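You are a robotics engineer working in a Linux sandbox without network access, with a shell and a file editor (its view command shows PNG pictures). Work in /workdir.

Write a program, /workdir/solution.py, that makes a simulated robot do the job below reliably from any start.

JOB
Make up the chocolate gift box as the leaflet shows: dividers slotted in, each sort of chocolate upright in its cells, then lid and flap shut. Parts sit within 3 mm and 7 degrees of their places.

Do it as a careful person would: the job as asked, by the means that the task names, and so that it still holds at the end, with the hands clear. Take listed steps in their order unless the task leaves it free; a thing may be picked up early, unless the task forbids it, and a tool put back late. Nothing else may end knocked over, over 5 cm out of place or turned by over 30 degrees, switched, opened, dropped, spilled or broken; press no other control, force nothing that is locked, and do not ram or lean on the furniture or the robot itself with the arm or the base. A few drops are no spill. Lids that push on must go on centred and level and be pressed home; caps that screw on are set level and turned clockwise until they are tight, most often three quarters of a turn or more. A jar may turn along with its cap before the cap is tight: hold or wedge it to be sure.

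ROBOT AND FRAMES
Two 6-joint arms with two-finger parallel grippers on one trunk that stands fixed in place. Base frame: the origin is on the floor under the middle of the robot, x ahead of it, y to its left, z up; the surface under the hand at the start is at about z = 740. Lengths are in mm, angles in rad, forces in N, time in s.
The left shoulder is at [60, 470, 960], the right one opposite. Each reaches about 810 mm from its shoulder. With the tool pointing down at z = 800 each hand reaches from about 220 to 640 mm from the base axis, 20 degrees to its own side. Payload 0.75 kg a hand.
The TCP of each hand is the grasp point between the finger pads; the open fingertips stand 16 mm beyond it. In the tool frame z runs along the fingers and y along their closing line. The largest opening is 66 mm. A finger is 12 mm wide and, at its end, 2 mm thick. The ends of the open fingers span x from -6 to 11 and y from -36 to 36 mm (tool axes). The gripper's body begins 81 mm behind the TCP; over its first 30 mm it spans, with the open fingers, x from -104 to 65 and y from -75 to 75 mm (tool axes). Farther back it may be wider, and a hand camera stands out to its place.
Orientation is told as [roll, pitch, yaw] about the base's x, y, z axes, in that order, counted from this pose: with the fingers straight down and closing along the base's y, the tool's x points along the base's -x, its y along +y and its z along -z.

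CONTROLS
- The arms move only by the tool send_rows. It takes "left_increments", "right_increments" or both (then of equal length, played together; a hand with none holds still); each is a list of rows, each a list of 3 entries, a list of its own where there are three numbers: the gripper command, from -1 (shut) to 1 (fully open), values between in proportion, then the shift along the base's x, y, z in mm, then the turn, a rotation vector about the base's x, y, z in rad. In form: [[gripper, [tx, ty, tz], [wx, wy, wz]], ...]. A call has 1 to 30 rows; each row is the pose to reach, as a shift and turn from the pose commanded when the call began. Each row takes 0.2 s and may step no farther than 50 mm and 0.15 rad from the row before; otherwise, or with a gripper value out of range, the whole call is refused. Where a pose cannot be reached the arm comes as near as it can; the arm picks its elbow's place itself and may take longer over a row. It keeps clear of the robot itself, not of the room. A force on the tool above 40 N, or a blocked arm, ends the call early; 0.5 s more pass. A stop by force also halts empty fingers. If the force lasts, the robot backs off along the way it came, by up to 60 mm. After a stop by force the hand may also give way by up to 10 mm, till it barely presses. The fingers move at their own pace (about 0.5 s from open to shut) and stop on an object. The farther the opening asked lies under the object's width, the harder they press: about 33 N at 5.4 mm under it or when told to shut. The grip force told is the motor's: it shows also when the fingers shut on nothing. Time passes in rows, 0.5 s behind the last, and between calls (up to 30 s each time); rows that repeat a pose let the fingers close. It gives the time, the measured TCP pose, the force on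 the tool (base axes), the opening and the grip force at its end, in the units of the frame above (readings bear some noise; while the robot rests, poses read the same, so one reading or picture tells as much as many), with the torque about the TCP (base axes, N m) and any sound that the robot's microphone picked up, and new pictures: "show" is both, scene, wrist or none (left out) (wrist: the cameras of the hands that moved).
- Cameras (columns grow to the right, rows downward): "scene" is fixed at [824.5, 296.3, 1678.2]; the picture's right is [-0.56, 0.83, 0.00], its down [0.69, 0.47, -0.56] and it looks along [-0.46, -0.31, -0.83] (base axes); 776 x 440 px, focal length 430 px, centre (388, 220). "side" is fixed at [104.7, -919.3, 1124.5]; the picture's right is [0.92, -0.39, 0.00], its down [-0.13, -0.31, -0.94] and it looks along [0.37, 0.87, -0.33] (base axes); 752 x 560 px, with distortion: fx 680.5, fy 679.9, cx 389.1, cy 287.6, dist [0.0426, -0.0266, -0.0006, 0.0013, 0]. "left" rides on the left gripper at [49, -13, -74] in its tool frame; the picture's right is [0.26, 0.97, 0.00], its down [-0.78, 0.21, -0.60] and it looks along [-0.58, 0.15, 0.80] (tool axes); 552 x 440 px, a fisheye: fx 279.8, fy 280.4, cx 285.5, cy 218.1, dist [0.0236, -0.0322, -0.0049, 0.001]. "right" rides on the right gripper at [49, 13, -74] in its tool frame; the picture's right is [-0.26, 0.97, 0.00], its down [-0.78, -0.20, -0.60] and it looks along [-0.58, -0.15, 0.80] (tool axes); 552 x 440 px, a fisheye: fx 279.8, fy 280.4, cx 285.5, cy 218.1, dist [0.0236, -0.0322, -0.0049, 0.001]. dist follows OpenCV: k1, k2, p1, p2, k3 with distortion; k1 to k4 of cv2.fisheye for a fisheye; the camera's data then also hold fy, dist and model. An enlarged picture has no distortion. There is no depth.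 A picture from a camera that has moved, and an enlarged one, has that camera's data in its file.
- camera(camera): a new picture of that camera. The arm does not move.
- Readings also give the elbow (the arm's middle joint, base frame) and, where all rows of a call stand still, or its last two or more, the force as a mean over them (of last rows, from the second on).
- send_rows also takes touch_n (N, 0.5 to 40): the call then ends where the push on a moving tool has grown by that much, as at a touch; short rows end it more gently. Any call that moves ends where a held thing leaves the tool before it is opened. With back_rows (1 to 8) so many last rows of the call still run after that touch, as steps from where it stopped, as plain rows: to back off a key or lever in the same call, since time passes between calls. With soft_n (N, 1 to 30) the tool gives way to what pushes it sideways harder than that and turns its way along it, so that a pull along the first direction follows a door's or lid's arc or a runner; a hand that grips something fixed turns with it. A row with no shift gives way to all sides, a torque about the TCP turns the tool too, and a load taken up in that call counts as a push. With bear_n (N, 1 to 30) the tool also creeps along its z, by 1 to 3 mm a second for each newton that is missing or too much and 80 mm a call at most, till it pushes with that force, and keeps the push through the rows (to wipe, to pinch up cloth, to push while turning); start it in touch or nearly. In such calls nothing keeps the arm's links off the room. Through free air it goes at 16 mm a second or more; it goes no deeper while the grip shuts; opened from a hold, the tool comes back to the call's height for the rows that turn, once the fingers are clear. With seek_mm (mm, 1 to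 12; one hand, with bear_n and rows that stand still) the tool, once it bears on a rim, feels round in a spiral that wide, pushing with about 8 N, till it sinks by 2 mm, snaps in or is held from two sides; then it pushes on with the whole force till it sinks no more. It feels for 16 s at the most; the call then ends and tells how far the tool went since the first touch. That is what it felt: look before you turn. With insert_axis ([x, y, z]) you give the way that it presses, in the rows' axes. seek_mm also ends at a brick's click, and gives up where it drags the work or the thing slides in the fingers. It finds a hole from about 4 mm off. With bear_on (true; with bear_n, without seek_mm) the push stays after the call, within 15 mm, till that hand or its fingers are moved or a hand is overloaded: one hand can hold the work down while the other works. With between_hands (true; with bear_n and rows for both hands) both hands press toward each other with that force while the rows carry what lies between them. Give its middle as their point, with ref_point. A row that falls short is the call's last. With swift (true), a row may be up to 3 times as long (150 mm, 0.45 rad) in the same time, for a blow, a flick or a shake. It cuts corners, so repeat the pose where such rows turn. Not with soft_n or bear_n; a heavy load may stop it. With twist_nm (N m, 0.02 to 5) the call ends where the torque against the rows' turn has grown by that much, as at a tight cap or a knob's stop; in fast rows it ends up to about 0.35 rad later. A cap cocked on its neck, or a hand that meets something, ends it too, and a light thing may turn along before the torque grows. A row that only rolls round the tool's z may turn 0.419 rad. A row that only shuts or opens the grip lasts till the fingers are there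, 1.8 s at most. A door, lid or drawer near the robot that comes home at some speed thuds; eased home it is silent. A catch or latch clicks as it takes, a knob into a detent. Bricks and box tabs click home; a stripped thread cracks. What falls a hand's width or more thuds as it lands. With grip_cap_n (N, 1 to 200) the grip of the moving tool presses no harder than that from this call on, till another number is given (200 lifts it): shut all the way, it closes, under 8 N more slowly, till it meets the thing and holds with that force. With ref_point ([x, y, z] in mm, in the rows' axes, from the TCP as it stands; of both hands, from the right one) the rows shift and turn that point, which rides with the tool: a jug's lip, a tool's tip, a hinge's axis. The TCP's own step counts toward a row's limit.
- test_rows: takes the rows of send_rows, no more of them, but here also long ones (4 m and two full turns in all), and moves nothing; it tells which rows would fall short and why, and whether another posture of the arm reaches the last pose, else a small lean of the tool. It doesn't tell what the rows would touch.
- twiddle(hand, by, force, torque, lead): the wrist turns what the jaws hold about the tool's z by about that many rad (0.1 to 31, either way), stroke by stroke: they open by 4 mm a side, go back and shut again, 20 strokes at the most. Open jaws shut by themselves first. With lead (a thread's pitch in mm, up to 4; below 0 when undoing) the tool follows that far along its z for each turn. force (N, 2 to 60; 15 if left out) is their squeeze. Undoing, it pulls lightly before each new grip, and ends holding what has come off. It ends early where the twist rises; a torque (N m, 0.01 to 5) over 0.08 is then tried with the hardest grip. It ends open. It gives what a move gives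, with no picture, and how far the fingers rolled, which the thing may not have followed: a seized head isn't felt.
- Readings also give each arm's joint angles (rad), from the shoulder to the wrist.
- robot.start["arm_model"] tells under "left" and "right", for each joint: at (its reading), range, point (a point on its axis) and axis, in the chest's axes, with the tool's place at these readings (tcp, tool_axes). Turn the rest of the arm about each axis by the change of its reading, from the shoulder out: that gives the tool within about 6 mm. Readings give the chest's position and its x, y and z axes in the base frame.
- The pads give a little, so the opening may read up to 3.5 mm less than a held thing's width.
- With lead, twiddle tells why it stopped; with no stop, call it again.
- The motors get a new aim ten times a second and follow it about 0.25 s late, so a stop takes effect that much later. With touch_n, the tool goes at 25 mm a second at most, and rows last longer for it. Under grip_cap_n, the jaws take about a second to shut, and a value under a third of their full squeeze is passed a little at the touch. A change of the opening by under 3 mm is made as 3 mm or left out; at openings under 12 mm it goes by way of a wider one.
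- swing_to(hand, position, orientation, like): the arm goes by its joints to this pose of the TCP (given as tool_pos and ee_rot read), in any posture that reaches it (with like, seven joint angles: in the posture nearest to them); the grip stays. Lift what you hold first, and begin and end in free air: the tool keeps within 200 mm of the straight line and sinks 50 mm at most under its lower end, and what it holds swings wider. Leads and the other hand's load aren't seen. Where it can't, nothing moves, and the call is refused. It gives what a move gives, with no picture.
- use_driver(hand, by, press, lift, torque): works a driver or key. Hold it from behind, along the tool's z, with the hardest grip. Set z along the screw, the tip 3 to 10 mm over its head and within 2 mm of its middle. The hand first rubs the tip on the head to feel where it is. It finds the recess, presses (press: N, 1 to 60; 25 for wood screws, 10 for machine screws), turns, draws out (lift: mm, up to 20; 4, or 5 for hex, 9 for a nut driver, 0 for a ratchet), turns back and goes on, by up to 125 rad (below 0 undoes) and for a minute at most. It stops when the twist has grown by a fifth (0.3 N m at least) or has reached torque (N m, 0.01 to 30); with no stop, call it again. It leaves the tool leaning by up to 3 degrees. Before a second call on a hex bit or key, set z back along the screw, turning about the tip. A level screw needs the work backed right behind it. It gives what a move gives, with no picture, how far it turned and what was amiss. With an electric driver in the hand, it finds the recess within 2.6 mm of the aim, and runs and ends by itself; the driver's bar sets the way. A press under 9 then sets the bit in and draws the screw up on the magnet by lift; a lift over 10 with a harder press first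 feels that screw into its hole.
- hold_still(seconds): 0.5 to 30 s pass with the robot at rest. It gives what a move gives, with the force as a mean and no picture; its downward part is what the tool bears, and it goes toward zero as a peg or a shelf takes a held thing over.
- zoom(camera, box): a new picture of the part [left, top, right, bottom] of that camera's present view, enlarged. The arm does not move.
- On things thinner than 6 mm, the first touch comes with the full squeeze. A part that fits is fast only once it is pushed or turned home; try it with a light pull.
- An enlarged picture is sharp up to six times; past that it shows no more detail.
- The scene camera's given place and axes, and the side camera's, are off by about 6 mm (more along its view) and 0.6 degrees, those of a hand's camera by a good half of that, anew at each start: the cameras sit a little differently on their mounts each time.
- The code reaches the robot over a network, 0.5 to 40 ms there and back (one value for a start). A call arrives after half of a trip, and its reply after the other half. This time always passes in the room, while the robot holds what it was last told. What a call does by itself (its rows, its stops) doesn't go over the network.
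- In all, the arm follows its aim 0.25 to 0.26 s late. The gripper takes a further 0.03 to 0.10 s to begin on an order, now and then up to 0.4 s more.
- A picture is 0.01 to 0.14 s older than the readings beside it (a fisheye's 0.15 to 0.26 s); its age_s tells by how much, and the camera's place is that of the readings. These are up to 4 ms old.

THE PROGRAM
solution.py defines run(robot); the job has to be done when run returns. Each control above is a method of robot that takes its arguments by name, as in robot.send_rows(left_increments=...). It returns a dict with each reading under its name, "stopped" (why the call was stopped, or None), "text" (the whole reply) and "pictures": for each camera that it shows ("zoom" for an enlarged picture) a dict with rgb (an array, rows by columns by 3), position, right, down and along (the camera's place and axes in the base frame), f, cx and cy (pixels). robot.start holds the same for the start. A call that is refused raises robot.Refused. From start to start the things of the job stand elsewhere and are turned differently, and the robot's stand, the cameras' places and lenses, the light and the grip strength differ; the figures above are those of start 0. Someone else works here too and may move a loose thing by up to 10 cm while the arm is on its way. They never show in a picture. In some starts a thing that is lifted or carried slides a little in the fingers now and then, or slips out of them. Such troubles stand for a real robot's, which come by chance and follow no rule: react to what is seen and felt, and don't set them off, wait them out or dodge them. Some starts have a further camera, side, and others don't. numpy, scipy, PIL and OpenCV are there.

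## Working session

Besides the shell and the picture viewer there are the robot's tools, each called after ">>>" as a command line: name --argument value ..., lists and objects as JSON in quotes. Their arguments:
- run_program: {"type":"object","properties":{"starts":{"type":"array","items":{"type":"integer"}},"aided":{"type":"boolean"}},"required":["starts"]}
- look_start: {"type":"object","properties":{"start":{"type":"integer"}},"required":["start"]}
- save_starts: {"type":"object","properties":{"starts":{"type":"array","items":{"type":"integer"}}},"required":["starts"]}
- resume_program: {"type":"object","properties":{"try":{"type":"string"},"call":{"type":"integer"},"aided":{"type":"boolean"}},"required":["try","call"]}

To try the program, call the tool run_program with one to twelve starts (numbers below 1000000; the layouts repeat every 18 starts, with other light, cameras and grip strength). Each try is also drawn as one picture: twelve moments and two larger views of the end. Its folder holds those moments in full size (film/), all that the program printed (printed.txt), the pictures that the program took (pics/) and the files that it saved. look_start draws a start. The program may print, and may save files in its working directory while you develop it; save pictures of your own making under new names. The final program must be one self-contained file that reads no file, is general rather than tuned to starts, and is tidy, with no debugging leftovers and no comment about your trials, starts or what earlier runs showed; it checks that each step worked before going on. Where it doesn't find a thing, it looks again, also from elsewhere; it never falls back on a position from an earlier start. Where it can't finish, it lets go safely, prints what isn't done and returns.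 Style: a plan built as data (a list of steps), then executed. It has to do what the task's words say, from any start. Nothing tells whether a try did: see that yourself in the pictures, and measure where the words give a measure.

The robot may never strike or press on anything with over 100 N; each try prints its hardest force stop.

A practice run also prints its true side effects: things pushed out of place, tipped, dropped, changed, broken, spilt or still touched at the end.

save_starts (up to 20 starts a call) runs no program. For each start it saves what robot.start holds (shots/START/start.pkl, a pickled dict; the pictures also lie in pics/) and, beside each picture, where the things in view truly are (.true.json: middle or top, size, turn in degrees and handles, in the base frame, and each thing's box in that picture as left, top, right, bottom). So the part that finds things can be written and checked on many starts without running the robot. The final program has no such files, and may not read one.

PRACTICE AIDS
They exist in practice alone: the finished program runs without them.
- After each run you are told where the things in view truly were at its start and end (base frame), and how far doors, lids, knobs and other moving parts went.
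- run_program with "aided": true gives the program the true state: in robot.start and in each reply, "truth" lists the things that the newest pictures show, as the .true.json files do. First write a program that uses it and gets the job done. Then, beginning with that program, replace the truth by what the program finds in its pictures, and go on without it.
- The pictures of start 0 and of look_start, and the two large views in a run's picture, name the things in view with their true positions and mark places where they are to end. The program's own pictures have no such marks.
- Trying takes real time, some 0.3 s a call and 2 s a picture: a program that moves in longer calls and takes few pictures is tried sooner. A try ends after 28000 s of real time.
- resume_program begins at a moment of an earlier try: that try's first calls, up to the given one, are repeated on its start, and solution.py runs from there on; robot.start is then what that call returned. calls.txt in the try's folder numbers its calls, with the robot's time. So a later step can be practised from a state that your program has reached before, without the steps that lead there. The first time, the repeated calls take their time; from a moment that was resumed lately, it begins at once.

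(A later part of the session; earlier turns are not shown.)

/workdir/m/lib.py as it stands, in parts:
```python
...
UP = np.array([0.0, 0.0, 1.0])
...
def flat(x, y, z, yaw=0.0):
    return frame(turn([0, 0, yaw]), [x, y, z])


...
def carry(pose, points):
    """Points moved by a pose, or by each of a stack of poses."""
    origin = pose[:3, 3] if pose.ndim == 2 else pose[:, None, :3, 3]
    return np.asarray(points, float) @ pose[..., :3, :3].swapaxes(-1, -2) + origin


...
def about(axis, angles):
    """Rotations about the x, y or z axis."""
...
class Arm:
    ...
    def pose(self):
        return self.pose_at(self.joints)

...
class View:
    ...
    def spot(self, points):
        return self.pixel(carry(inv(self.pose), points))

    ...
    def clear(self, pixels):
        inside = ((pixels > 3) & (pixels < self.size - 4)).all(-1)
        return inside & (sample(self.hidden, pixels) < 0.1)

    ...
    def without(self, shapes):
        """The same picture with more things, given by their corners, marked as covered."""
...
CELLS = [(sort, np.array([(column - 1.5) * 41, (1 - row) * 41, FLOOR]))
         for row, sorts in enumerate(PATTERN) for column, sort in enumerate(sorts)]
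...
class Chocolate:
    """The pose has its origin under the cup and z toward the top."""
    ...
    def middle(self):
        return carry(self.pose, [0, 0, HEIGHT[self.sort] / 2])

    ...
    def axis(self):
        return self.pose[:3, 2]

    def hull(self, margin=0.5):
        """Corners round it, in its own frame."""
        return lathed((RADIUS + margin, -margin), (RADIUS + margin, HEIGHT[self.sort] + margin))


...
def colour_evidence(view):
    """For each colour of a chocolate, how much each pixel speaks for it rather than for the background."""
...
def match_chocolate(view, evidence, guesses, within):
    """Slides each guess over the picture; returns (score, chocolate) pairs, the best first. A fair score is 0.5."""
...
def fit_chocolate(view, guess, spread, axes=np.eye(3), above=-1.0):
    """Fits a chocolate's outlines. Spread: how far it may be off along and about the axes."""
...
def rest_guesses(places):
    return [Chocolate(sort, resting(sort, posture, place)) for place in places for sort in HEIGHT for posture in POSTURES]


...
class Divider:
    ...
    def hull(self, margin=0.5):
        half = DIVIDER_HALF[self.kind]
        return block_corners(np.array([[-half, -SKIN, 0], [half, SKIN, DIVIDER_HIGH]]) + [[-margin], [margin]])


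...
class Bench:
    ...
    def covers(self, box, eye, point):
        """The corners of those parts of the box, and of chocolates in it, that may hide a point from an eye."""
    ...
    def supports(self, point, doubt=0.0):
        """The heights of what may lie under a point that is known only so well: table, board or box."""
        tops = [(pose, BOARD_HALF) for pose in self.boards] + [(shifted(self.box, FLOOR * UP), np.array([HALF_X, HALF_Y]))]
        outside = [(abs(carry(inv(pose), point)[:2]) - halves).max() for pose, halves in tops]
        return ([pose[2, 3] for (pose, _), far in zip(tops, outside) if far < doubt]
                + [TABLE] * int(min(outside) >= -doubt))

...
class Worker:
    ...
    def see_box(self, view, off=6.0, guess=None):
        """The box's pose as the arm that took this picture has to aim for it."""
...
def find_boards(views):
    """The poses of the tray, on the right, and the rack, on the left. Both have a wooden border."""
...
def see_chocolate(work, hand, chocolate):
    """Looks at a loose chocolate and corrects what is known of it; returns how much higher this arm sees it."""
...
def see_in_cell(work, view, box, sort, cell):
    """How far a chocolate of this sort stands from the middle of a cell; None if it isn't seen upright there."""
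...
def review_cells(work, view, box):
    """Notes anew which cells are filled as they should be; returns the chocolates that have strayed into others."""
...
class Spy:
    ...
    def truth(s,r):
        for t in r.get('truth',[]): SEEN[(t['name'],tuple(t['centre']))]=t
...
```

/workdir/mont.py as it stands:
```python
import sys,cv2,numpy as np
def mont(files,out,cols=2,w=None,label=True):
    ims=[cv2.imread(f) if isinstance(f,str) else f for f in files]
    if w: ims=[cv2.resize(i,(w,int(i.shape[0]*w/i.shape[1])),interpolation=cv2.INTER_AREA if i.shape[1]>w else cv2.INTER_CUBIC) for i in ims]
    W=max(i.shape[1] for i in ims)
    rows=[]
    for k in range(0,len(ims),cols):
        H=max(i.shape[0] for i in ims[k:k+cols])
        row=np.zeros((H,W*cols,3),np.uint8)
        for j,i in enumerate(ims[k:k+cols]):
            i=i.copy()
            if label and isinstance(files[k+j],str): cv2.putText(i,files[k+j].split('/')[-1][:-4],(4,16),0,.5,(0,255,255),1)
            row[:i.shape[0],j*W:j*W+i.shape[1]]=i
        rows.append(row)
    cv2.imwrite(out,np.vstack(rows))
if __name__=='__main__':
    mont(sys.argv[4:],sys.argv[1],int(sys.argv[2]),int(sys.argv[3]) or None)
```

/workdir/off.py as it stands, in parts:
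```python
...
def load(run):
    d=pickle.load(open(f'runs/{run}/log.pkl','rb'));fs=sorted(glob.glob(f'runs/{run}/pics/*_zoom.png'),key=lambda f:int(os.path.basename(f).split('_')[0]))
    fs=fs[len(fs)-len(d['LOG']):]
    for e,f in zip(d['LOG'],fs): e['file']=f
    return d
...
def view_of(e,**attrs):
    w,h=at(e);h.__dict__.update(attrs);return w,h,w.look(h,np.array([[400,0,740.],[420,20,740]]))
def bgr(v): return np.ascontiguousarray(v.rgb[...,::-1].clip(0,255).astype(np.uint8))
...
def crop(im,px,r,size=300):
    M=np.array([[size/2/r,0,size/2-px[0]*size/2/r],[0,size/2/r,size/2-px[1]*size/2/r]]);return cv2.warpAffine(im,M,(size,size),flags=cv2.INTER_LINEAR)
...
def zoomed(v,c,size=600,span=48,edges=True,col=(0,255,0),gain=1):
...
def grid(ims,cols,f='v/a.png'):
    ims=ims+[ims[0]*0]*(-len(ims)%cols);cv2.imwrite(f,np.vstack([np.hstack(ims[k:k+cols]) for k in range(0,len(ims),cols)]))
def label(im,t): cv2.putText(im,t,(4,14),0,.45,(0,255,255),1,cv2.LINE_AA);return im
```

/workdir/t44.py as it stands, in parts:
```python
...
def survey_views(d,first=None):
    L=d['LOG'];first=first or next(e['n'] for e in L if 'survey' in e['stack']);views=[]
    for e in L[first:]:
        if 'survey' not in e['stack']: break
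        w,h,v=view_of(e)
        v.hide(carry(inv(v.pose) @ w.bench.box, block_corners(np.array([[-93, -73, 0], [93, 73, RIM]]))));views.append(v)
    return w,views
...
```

View /workdir/v/a.png

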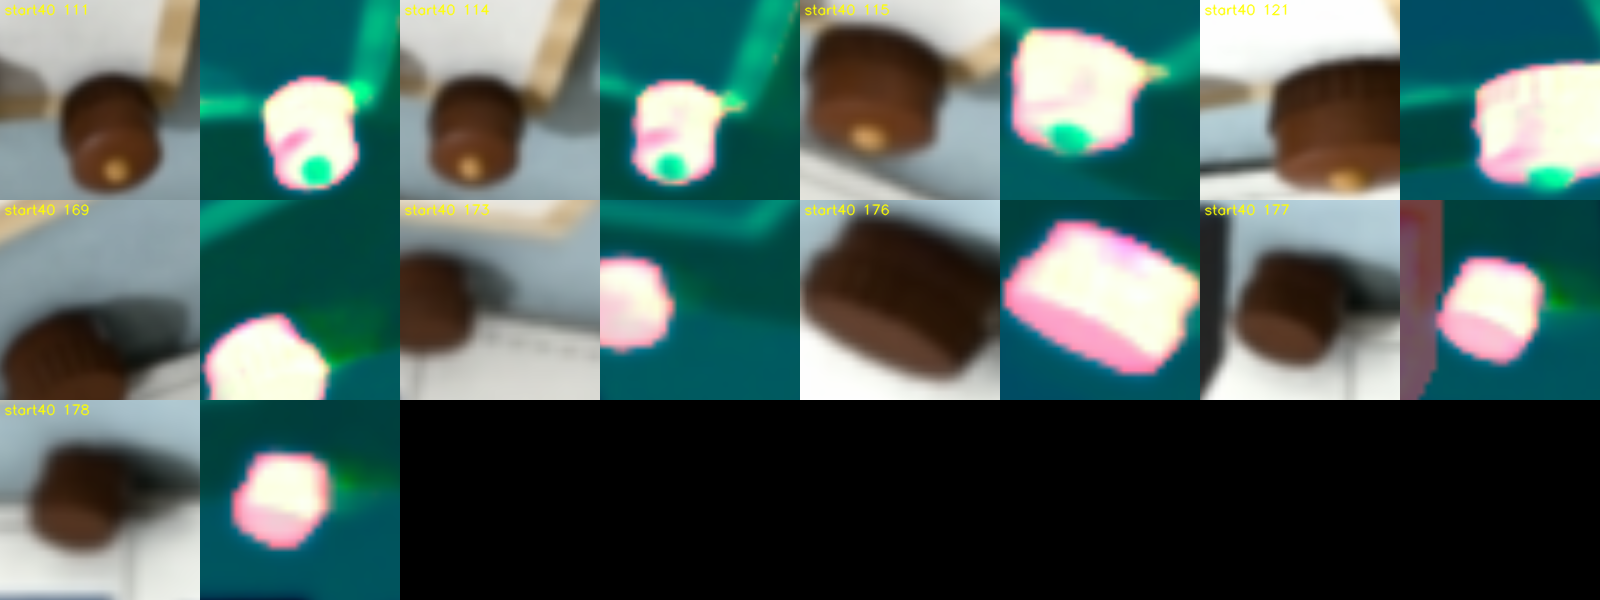

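```bash
cd /workdir; cat > t54.py <<'E'
# regression: see_chocolate, see_in_cell, review_cells against truth.  python3 t54.py modes RUN..
import sys
exec(open('off.py').read());exec(open('t44.py').read().split("exec(open('off.py').read())")[1].split("if __name__")[0])
exec(os.environ.get('X',''));truth_near=lambda *a:''
def cells_true(T):
    b=[t for t in T if 'box' in t['name']]
    if not b: return {}
    b=b[0];R=about(2,np.radians(b['yaw']))[:2,:2];o={}
    for t in T:
        if t['name'].endswith('chocolate') and t['centre'][2]<770:
            p=(np.array(t['centre'][:2])-b['centre'][:2])@R
            if (abs(p)<[85,65]).all(): q=np.round(p/41-[.5,0]);o[int((1-q[1])*4+q[0]+2)]=p-(q+[.5,0])*41,t
    return o
for run in sys.argv[2:]:
    d=load(run);L=d['LOG'];B=find_boards(survey_views(d)[1]);N={};errs=[]
    for e in L:
        T=e['truth'] or []
        if 's' in sys.argv[1] and 'see_chocolate' in e['stack']:
            w,h,v=view_of(e);w.bench.boards=B;c=min(w.bench.chocolates,key=lambda c:norm(v.spot(c.middle)-v.size/2));m=c.middle
            near=sorted([t for t in T if t['name'].endswith('chocolate') and norm(t['centre']-m)<45],key=lambda t:norm(t['centre']-m));N['s']=N.get('s',0)+1
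            tr=[(t['name'][:4],t['centre'],t['tilt']) for t in near]
            try:
                rise=see_chocolate(w,h,c);tilt=np.degrees(np.arccos(c.axis[2]))
                if near and not any(t['name'][:3]==c.sort[:3] and abs(t['tilt']-tilt)<25 and abs(t['centre'][2]-c.middle[2])<6 and norm(t['centre']-c.middle)<22 for t in near) or abs(rise[2])>5: print(' ',run,e['n'],'WRONG',c.sort,c.middle,round(tilt),rise[2].round(1),tr)
            except Trouble as t: print(' ',run,e['n'],t,m,tr)
        if 'c' in sys.argv[1] and ('check_cell' in e['stack'] or 'look_into_box' in e['stack']):
            w,h,v=view_of(e);C=cells_true(T)
            if len(w.bench.seated)<5: continue
            try: box=w.see_box(v)
            except Trouble: print(' ',run,e['n'],'no box');continue
            at_=carry(inv(box),h.pose[:3,3]);cells=[min(range(12),key=lambda k:norm((CELLS[k][1]-at_)[:2]))] if 'check_cell' in e['stack'] else list(C)
            for k in cells:
                if k in C:
                    if 'check_cell' in e['stack']: box=w.see_box(v.without([carry(w.bench.box@flat(*CELLS[k][1]),Chocolate(CELLS[k][0],np.eye(4)).hull(4))]))
                    o=see_in_cell(w,v,box,CELLS[k][0],k);N['c']=N.get('c',0)+1
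                    if o is not None: errs.append(norm(o-C[k][0]))
                    if o is None or errs[-1]>2: print(' ',run,e['n'],e['stack'][2][:6],TXT[-1],'true',C[k][0],C[k][1]['tilt'])
        if 'r' in sys.argv[1] and 'look_into_box' in e['stack']:
            w,h,v=view_of(e);C=cells_true(T)
            if len(w.bench.seated)<5: continue
            box=w.see_box(v);was=set(w.bench.packed);w.bench.packed={};TXT.clear();st=review_cells(w,v,box);N['r']=N.get('r',0)+1
            if st or not (set(C)|was)<=set(w.bench.packed) or len(T)<16 and set(w.bench.packed)-set(C)-was: print(' ',run,e['n'],'strays',[(c.sort,c.axis) for c in st],'packed',sorted(w.bench.packed),'true',sorted(set(C)|was))
    print(run,N,'rms %.2f'%np.sqrt(np.mean(np.square(errs))) if errs else '')
E
cat > reg.sh <<'E'
(python3 t54.py $1 033_start37 033_start40 033_start46 032_start0 032_start5 > /tmp/a.txt 2>&1 &  python3 t54.py $1 033_start44 033_start43 033_start47 032_start12 032_start17 > /tmp/b.txt 2>&1; wait); cat /tmp/a.txt /tmp/b.txt | sed 's/_start/_/' | cut -c1-200
E
bash reg.sh scr
```

```text
  033_37 110 the nut chocolate isn't where it was [ 461.5 -281.9  752. ] []
  033_37 111 strays [('foil', array([ 0. ,  0.1, -1. ]))] packed [0, 1, 2, 3, 6] true [0, 1, 2, 3, 5, 6]
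  033_37 128 check_    placed 11 foil [-0.6 -6. ] 0.46 0.64  true [-0.8  0. ] 0
  033_37 129 strays [('foil', array([ 0.1,  0.1, -1. ]))] packed [0, 1, 2, 3, 5, 6] true [0, 1, 2, 3, 5, 6, 11]
  033_37 141 strays [('foil', array([ 0.1,  0.1, -1. ]))] packed [0, 1, 2, 3, 5, 6] true [0, 1, 2, 3, 5, 6, 11]
  033_37 176 strays [('foil', array([ 0.1,  0.1, -1. ]))] packed [0, 1, 2, 3, 4, 5, 6, 8] true [0, 1, 2, 3, 4, 5, 6, 8, 11]
  033_37 191 strays [('foil', array([ 0.1,  0. , -1. ]))] packed [0, 1, 2, 3, 4, 5, 6, 8] true [0, 1, 2, 3, 4, 5, 6, 8, 11]
  033_37 229 strays [('foil', array([ 0.1,  0.1, -1. ]))] packed [0, 1, 2, 3, 4, 5, 6, 7, 8, 10] true [0, 1, 2, 3, 4, 5, 6, 7, 8, 10, 11]
  033_37 247 strays [('foil', array([ 0.1,  0. , -1. ])), ('foil', array([ 0.1,  0.1, -1. ]))] packed [0, 1, 2, 3, 4, 5, 7, 8, 9, 10] true [0, 1, 2, 3, 4, 5, 6, 7, 8, 9, 10, 11]
033_37 {'s': 23, 'c': 79, 'r': 9} rms 0.82
  033_40 109 WRONG nut [614.9 -74.1 767.1] 1 5.0 [('nut ', [618.0, -92.0, 767.0], 0)]
  033_40 122 WRONG star [ 600.4 -126.8  767.6] 0 4.9 [('nut ', [618.0, -92.0, 767.0], 0)]
  033_40 154 WRONG nut [613.9 -74.9 767.3] 1 5.5 [('nut ', [618.0, -92.0, 767.0], 0)]
  033_40 155 strays [('foil', array([ 0.1, -0. , -1. ])), ('foil', array([-0., -0., -1.]))] packed [0, 1, 2, 3, 4, 7, 8, 10, 11] true [0, 1, 2, 3, 4, 5, 6, 7, 8, 10, 11]
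  033_40 168 strays [('foil', array([-0., -1.,  0.])), ('foil', array([-0., -0., -1.]))] packed [1, 2, 3, 4, 5, 7, 8, 10, 11] true [0, 1, 2, 3, 4, 5, 6, 7, 8, 10, 11]
  033_40 180 strays [('foil', array([-0.1, -0. , -1. ]))] packed [0, 1, 2, 3, 4, 5, 7, 8, 10, 11] true [0, 1, 2, 3, 4, 5, 6, 7, 8, 10, 11]
  033_40 192 strays [('foil', array([ 0.,  0., -1.]))] packed [0, 1, 2, 3, 4, 5, 6, 7, 8, 10] true [0, 1, 2, 3, 4, 5, 6, 7, 8, 10, 11]
033_40 {'s': 16, 'c': 49, 'r': 5} rms 0.68
  033_46 194 strays [('foil', array([ 0.,  0., -1.]))] packed [0, 1, 2, 3, 4, 5, 7, 8, 9, 10, 11] true [0, 1, 2, 3, 4, 5, 6, 7, 8, 9, 10, 11]
033_46 {'s': 18, 'c': 20, 'r': 1} rms 0.93
  032_0 169 strays [('foil', array([ 0.1,  0.1, -1. ])), ('foil', array([ 0. , -0.1, -1. ]))] packed [0, 1, 2, 3, 6, 7, 8, 9, 11] true [0, 1, 2, 3, 4, 5, 6, 7, 8, 9, 11]
  032_0 178 strays [('foil', array([ 0. ,  0.1, -1. ])), ('foil', array([-0., -0., -1.])), ('foil', array([-0.1,  0. , -1. ]))] packed [0, 1, 2, 3, 7, 8, 9, 11] true [0, 1, 2, 3, 4, 5, 6, 7, 8, 9, 11]
  032_0 197 strays [('foil', array([-0.9,  0.4, -0.1])), ('foil', array([ 0.1,  0. , -1. ]))] packed [0, 1, 2, 3, 4, 5, 7, 8, 9, 10] true [0, 1, 2, 3, 4, 5, 6, 7, 8, 9, 10, 11]
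032_0 {'s': 24, 'c': 39, 'r': 3} rms 0.73
  032_5 74 WRONG foil [352.8 -92.3 754. ] 88 5.6 []
  032_5 144 strays [('foil', array([ 0.,  0., -1.]))] packed [0, 1, 2, 3, 4, 5, 7] true [0, 1, 2, 3, 4, 5, 6, 7]
  032_5 185 strays [('foil', array([ 0., -0., -1.]))] packed [0, 1, 2, 3, 4, 5, 7, 8, 9, 10, 11] true [0, 1, 2, 3, 4, 5, 6, 7, 8, 9, 10, 11]
032_5 {'s': 31, 'c': 44, 'r': 4} rms 0.75
  033_44 100 WRONG nut [563.8 -73.6 752.3] 179 14.1 [('nut ', [558.0, -77.0, 767.0], 0)]
  033_44 130 strays [('foil', array([ 0.,  0., -1.])), ('foil', array([ 0.1, -0. , -1. ]))] packed [0, 1, 2, 3, 4, 7, 8, 11] true [0, 1, 2, 3, 4, 5, 6, 7, 8, 11]
  033_44 149 strays [('foil', array([ 0.,  0., -1.]))] packed [0, 1, 2, 3, 4, 6, 7, 8, 10, 11] true [0, 1, 2, 3, 4, 5, 6, 7, 8, 10, 11]
  033_44 162 strays [('foil', array([ 0.,  0., -1.]))] packed [0, 1, 2, 3, 4, 6, 7, 8, 10, 11] true [0, 1, 2, 3, 4, 5, 6, 7, 8, 10, 11]
  033_44 175 strays [('foil', array([ 0.,  0., -1.])), ('foil', array([ 0.1, -0. , -1. ]))] packed [0, 1, 2, 3, 4, 7, 8, 10, 11] true [0, 1, 2, 3, 4, 5, 6, 7, 8, 10, 11]
  033_44 187 the star chocolate isn't where it was [398.7 -38.6 767.5] [('nut ', [405.0, -9.0, 753.0], 87)]
  033_44 188 strays [('foil', array([-0.1,  0.1, -1. ])), ('foil', array([ 0.,  0., -1.]))] packed [0, 1, 2, 3, 6, 7, 8, 10, 11] true [0, 1, 2, 3, 4, 5, 6, 7, 8, 10, 11]
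033_44 {'s': 19, 'c': 53, 'r': 5} rms 0.76
  033_43 132 check_    placed 11 foil [ 3.  -3.7] 0.73 0.94  true [ 1.9 -0.9] 0
  033_43 139 strays [('foil', array([-0. ,  0.2, -1. ])), ('foil', array([ 0.1,  0.1, -1. ])), ('foil', array([-0.,  0., -1.])), ('foil', array([ 0.,  0., -1.])), ('foil', array([ 0.1,  0. , -1. ]))] 
  033_43 159 strays [('foil', array([-0.,  0., -1.])), ('foil', array([ 0.1, -0. , -1. ])), ('foil', array([ 0.1,  0.1, -1. ]))] packed [0, 1, 2, 3, 4, 7, 8, 9] true [0, 1, 2, 3, 4, 5, 6, 7, 8, 9, 11]
  033_43 171 strays [('foil', array([-0.,  0., -1.])), ('foil', array([ 0.1, -0. , -1. ])), ('foil', array([ 0.1,  0. , -1. ]))] packed [0, 1, 2, 3, 4, 7, 8, 9] true [0, 1, 2, 3, 4, 5, 6, 7, 8, 9, 11]
  033_43 187 strays [('foil', array([ 0.1, -0. , -1. ]))] packed [0, 1, 2, 3, 4, 5, 7, 8, 9, 10, 11] true [0, 1, 2, 3, 4, 5, 6, 7, 8, 9, 10, 11]
  033_43 203 strays [('foil', array([ 0.,  0., -1.]))] packed [0, 1, 2, 3, 4, 5, 6, 7, 8, 9, 10] true [0, 1, 2, 3, 4, 5, 6, 7, 8, 9, 10, 11]
  033_43 215 strays [('foil', array([ 0.1, -0. , -1. ]))] packed [0, 1, 2, 3, 4, 5, 7, 8, 9, 10, 11] true [0, 1, 2, 3, 4, 5, 6, 7, 8, 9, 10, 11]
  033_43 227 strays [('foil', array([ 0., -0., -1.])), ('foil', array([ 0.1, -0. , -1. ]))] packed [0, 1, 2, 3, 4, 5, 7, 8, 9, 10] true [0, 1, 2, 3, 4, 5, 6, 7, 8, 9, 10, 11]
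  033_43 239 strays [('foil', array([ 0.1,  0. , -1. ])), ('foil', array([ 0.1,  0. , -1. ]))] packed [0, 1, 2, 3, 4, 5, 7, 8, 9, 10] true [0, 1, 2, 3, 4, 5, 6, 7, 8, 9, 10, 11]
  033_43 263 strays [('foil', array([-0., -0., -1.]))] packed [0, 1, 2, 3, 4, 6, 7, 8, 9, 10, 11] true [0, 1, 2, 3, 4, 5, 6, 7, 8, 9, 10, 11]
033_43 {'s': 18, 'c': 119, 'r': 10} rms 0.79
  033_47 127 WRONG nut [ 350.9 -186.2  767.2] 179 0.8 [('nut ', [347.0, -182.0, 767.0], 0)]
  033_47 157 WRONG foil [ 566.3 -304.1  753.7] 1 17.5 [('foil', [559.0, -308.0, 768.0], 0)]
  033_47 184 WRONG star [413.4 -24.6 752.6] 180 5.5 []
  033_47 200 strays [('foil', array([ 0.,  0., -1.])), ('foil', array([-0.7,  0.7,  0.3]))] packed [0, 1, 2, 3, 4, 5, 7, 8, 9, 10] true [0, 1, 2, 3, 4, 5, 6, 7, 8, 9, 10, 11]
033_47 {'s': 25, 'c': 20, 'r': 1} rms 0.91
  032_12 164 strays [('foil', array([-0.8,  0.6, -0.1])), ('foil', array([0.5, 0.9, 0.2]))] packed [0, 1, 2, 3, 4, 5, 7, 8, 9, 10] true [0, 1, 2, 3, 4, 5, 6, 7, 8, 9, 10, 11]
032_12 {'s': 22, 'c': 21, 'r': 1} rms 0.73
  032_17 132 strays [] packed [0, 1, 2, 3, 4] true [0, 1, 2, 3, 4, 5]
  032_17 154 strays [] packed [0, 1, 2, 3, 4, 6, 7, 8] true [0, 1, 2, 3, 4, 5, 6, 7, 8]
  032_17 177 there seems to be one foil chocolate too many [ 380.  -200.   768.5] [('foil', [380.0, -203.0, 768.0], 0)]
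  032_17 179 there seems to be one foil chocolate too many [ 380.  -200.   768.5] [('foil', [379.0, -201.0, 768.0], 0)]
  032_17 181 there seems to be one foil chocolate too many [ 380.  -200.   768.5] [('foil', [378.0, -202.0, 768.0], 0)]
  032_17 183 there seems to be one foil chocolate too many [ 380.  -200.   768.5] [('foil', [379.0, -202.0, 768.0], 0)]
  032_17 185 there seems to be one foil chocolate too many [ 380.  -200.   768.5] [('foil', [379.0, -201.0, 768.0], 0)]
  032_17 187 there seems to be one foil chocolate too many [ 380.  -200.   768.5] [('foil', [379.0, -201.0, 768.0], 0)]
  032_17 189 strays [('foil', array([ 0.1,  0.1, -1. ]))] packed [0, 1, 2, 3, 4, 6, 7, 8, 10] true [0, 1, 2, 3, 4, 5, 6, 7, 8, 10, 11]
  032_17 198 there seems to be one foil chocolate too many [ 381.9 -202.9  768.5] [('foil', [377.0, -201.0, 768.0], 0)]
  032_17 200 there seems to be one foil chocolate too many [ 380.  -200.   768.5] [('foil', [378.0, -202.0, 768.0], 0)]
  032_17 202 there seems to be one foil chocolate too many [ 380.  -200.   768.5] [('foil', [378.0, -202.0, 768.0], 0)]
  032_17 204 there seems to be one foil chocolate too many [ 380.  -200.   768.5] [('foil', [378.0, -202.0, 768.0], 0)]
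  032_17 206 there seems to be one foil chocolate too many [ 380.  -200.   768.5] [('foil', [378.0, -201.0, 768.0], 0)]
  032_17 208 there seems to be one foil chocolate too many [ 380.  -200.   768.5] [('foil', [379.0, -203.0, 768.0], 0)]
  032_17 210 there seems to be one foil chocolate too many [ 380.  -200.   768.5] [('foil', [378.0, -202.0, 768.0], 0)]
  032_17 212 strays [('foil', array([-0., -0., -1.]))] packed [0, 1, 2, 3, 4, 6, 7, 8, 10] true [0, 1, 2, 3, 4, 5, 6, 7, 8, 10, 11]
  032_17 221 there seems to be one foil chocolate too many [ 381.9 -202.   768.5] [('foil', [379.0, -201.0, 768.0], 0)]
  032_17 223 there seems to be one foil chocolate too many [ 380.  -200.   768.5] [('foil', [377.0, -201.0, 768.0], 0)]
  032_17 225 there seems to be one foil chocolate too many [ 380.  -200.   768.5] [('foil', [378.0, -201.0, 768.0], 0)]
  032_17 227 there seems to be one foil chocolate too many [ 380.  -200.   768.5] [('foil', [378.0, -201.0, 768.0], 0)]
  032_17 229 there seems to be one foil chocolate too many [ 380.  -200.   768.5] [('foil', [379.0, -201.0, 768.0], 0)]
  032_17 231 there seems to be one foil chocolate too many [ 380.  -200.   768.5] [('foil', [378.0, -202.0, 768.0], 0)]
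  032_17 233 there seems to be one foil chocolate too many [ 380.  -200.   768.5] [('foil', [378.0, -202.0, 768.0], 0)]
  032_17 235 strays [] packed [0, 1, 2, 3, 4, 6, 7, 8, 10, 11] true [0, 1, 2, 3, 4, 5, 6, 7, 8, 10, 11]
  032_17 244 there seems to be one foil chocolate too many [ 381.5 -201.6  768.5] [('foil', [378.0, -202.0, 768.0], 0)]
  032_17 246 there seems to be one foil chocolate too many [ 380.  -200.   768.5] [('foil', [377.0, -202.0, 768.0], 0)]
  032_17 248 there seems to be one foil chocolate too many [ 380.  -200.   768.5] [('foil', [378.0, -201.0, 768.0], 0)]
  032_17 250 there seems to be one foil chocolate too many [ 380.  -200.   768.5] [('foil', [379.0, -202.0, 768.0], 0)]
  032_17 252 there seems to be one foil chocolate too many [ 380.  -200.   768.5] [('foil', [378.0, -202.0, 768.0], 0)]
  032_17 254 there seems to be one foil chocolate too many [ 380.  -200.   768.5] [('foil', [378.0, -202.0, 768.0], 0)]
  032_17 256 there seems to be one foil chocolate too many [ 380.  -200.   768.5] [('foil', [379.0, -202.0, 768.0], 0)]
  032_17 258 strays [('foil', array([ 0.1,  0. , -1. ]))] packed [0, 1, 2, 3, 4, 6, 7, 8, 10] true [0, 1, 2, 3, 4, 5, 6, 7, 8, 10, 11]
  032_17 267 there seems to be one foil chocolate too many [ 383.2 -202.   768.5] [('foil', [379.0, -202.0, 768.0], 0)]
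  032_17 269 there seems to be one foil chocolate too many [ 380.  -200.   768.5] [('foil', [378.0, -202.0, 768.0], 0)]
  032_17 271 there seems to be one foil chocolate too many [ 380.  -200.   768.5] [('foil', [379.0, -201.0, 768.0], 0)]
  032_17 273 there seems to be one foil chocolate too many [ 380.  -200.   768.5] [('foil', [378.0, -202.0, 768.0], 0)]
  032_17 275 there seems to be one foil chocolate too many [ 380.  -200.   768.5] [('foil', [378.0, -202.0, 768.0], 0)]
  032_17 277 there seems to be one foil chocolate too many [ 380.  -200.   768.5] [('foil', [378.0, -201.0, 768.0], 0)]
  032_17 279 there seems to be one foil chocolate too many [ 380.  -200.   768.5] [('foil', [378.0, -202.0, 768.0], 0)]
032_17 {'s': 50, 'c': 50, 'r': 6} rms 0.88
```

```bash
cd /workdir; cat > t55.py <<'E'
# rivals in identify: python3 t55.py RUN:n[:cell] ...
import sys
exec(open('off.py').read());exec(open('t44.py').read().split("exec(open('off.py').read())")[1].split("if __name__")[0])
exec(os.environ.get('X',''));ims=[]
for a in sys.argv[1:]:
    run,n,*cell=a.split(':');d=load(run);e=d['LOG'][int(n)];w,h,v=view_of(e);w.bench.boards=find_boards(survey_views(d)[1])
    if cell:
        box=w.see_box(v);floor=carry(box,CELLS[int(cell[0])][1]);w.bench.packed.pop(int(cell[0]),None);places=[floor];within=8;v=v.without(w.bench.covers(box,v.pose[:3,3],floor+12*UP))
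    else:
        c=min(w.bench.chocolates,key=lambda c:norm(v.spot(c.middle)-v.size/2));places=[np.r_[c.middle[:2],top] for top in w.bench.supports(c.middle,30)];within=20;v=v.without(w.bench.covers(w.bench.box,v.pose[:3,3],c.middle))
    ev=colour_evidence(v);matches=match_chocolate(v,ev,rest_guesses(places),within);rivals=[]
    for score,each in matches:
        if score>max(.15,matches[0][0]-.45) and len(rivals)<7 and not any(each.sort==r.sort and each.axis@r.axis>.6 for _,r in rivals): rivals.append((score,each))
    res=[]
    for s0,each in rivals:
        each,share=fit_chocolate(v,each,[5,5,8,.06,.06,.3 if abs(each.axis[2])<.7 else .01]);s=match_chocolate(v,ev,[each],1)[0][0];res.append((s+2.5*share,s,share,each))
    res.sort(key=lambda r:-r[0]);c=res[0][3];r=26*v.focal/norm(c.middle-v.pose[:3,3])
    row=[label(crop(bgr(v),v.spot(c.middle),r,280),a[4:]),crop(np.dstack([(ev['orange']+1)*50,(ev['cocoa']+.8)*120,(ev['red']+1)*110]).clip(0,255).astype(np.uint8),v.spot(c.middle),r,280)]
    for m,s,share,each in res[:3]: row.append(label(zoomed(v,each,280,52),f'{each.sort} {each.axis[2]:.1f} s{s:.2f} e{share:.2f} z{each.middle[2]:.0f}'))
    ims+=row+[row[0]*0]*(5-len(row))
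grid(ims,5)
E
python3 t55.py 033_start47:127 033_start44:100 033_start37:129:11 033_start40:155:5 033_start43:139:6
```

```text
(no output)
```

View /workdir/v/a.png

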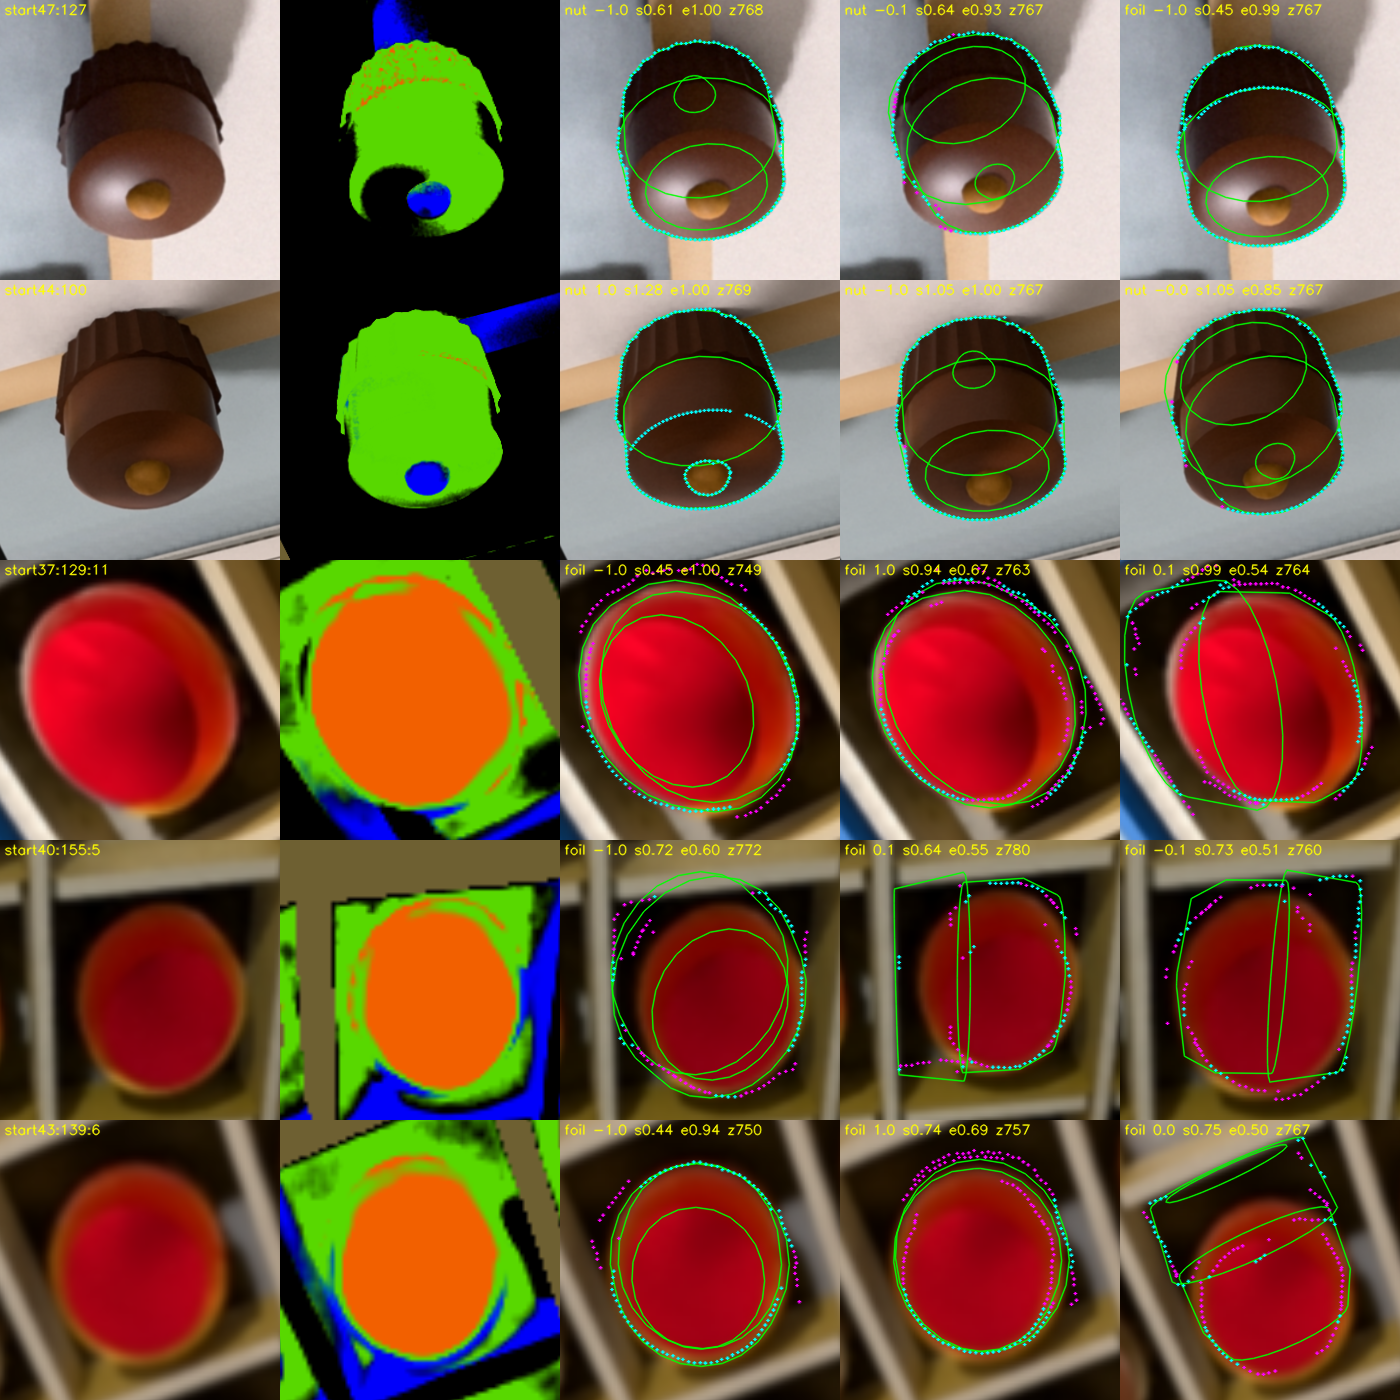

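```bash
cd /workdir; sed -i 's/    res.sort(key=lambda r:-r\[0\]);/    res.sort(key=lambda r:-r[0]);print(a,[(r[3].sort,round(r[3].axis[2],1),round(r[1],2),round(r[2],2)) for r in res],[(e.sort,round(e.axis[2]),round(s,2)) for s,e in rivals]);/; s/for m,s,share,each in res\[:3\]/for m,s,share,each in sorted(res,key=lambda r:-r[0]-5*(r[3].axis[2]>.9))[:3]/' t55.py; python3 t55.py 033_start47:127 | sed 's/np.float..//g'
```

```text
033_start47:127 [('nut', (-1.0), (0.61), 1.0), ('nut', (-0.1), (0.64), 0.93), ('foil', (-1.0), (0.45), 0.99), ('nut', (1.0), (0.93), 0.78), ('nut', (-0.0), (0.73), 0.73), ('star', (-1.0), (0.65), 0.7), ('nut', (0.1), (0.6), 0.72)] [('nut', 1, (0.72)), ('star', -1, (0.58)), ('nut', -1, (0.57)), ('nut', 0, (0.56)), ('nut', 0, (0.54)), ('nut', 0, (0.54)), ('foil', -1, (0.5))]
```

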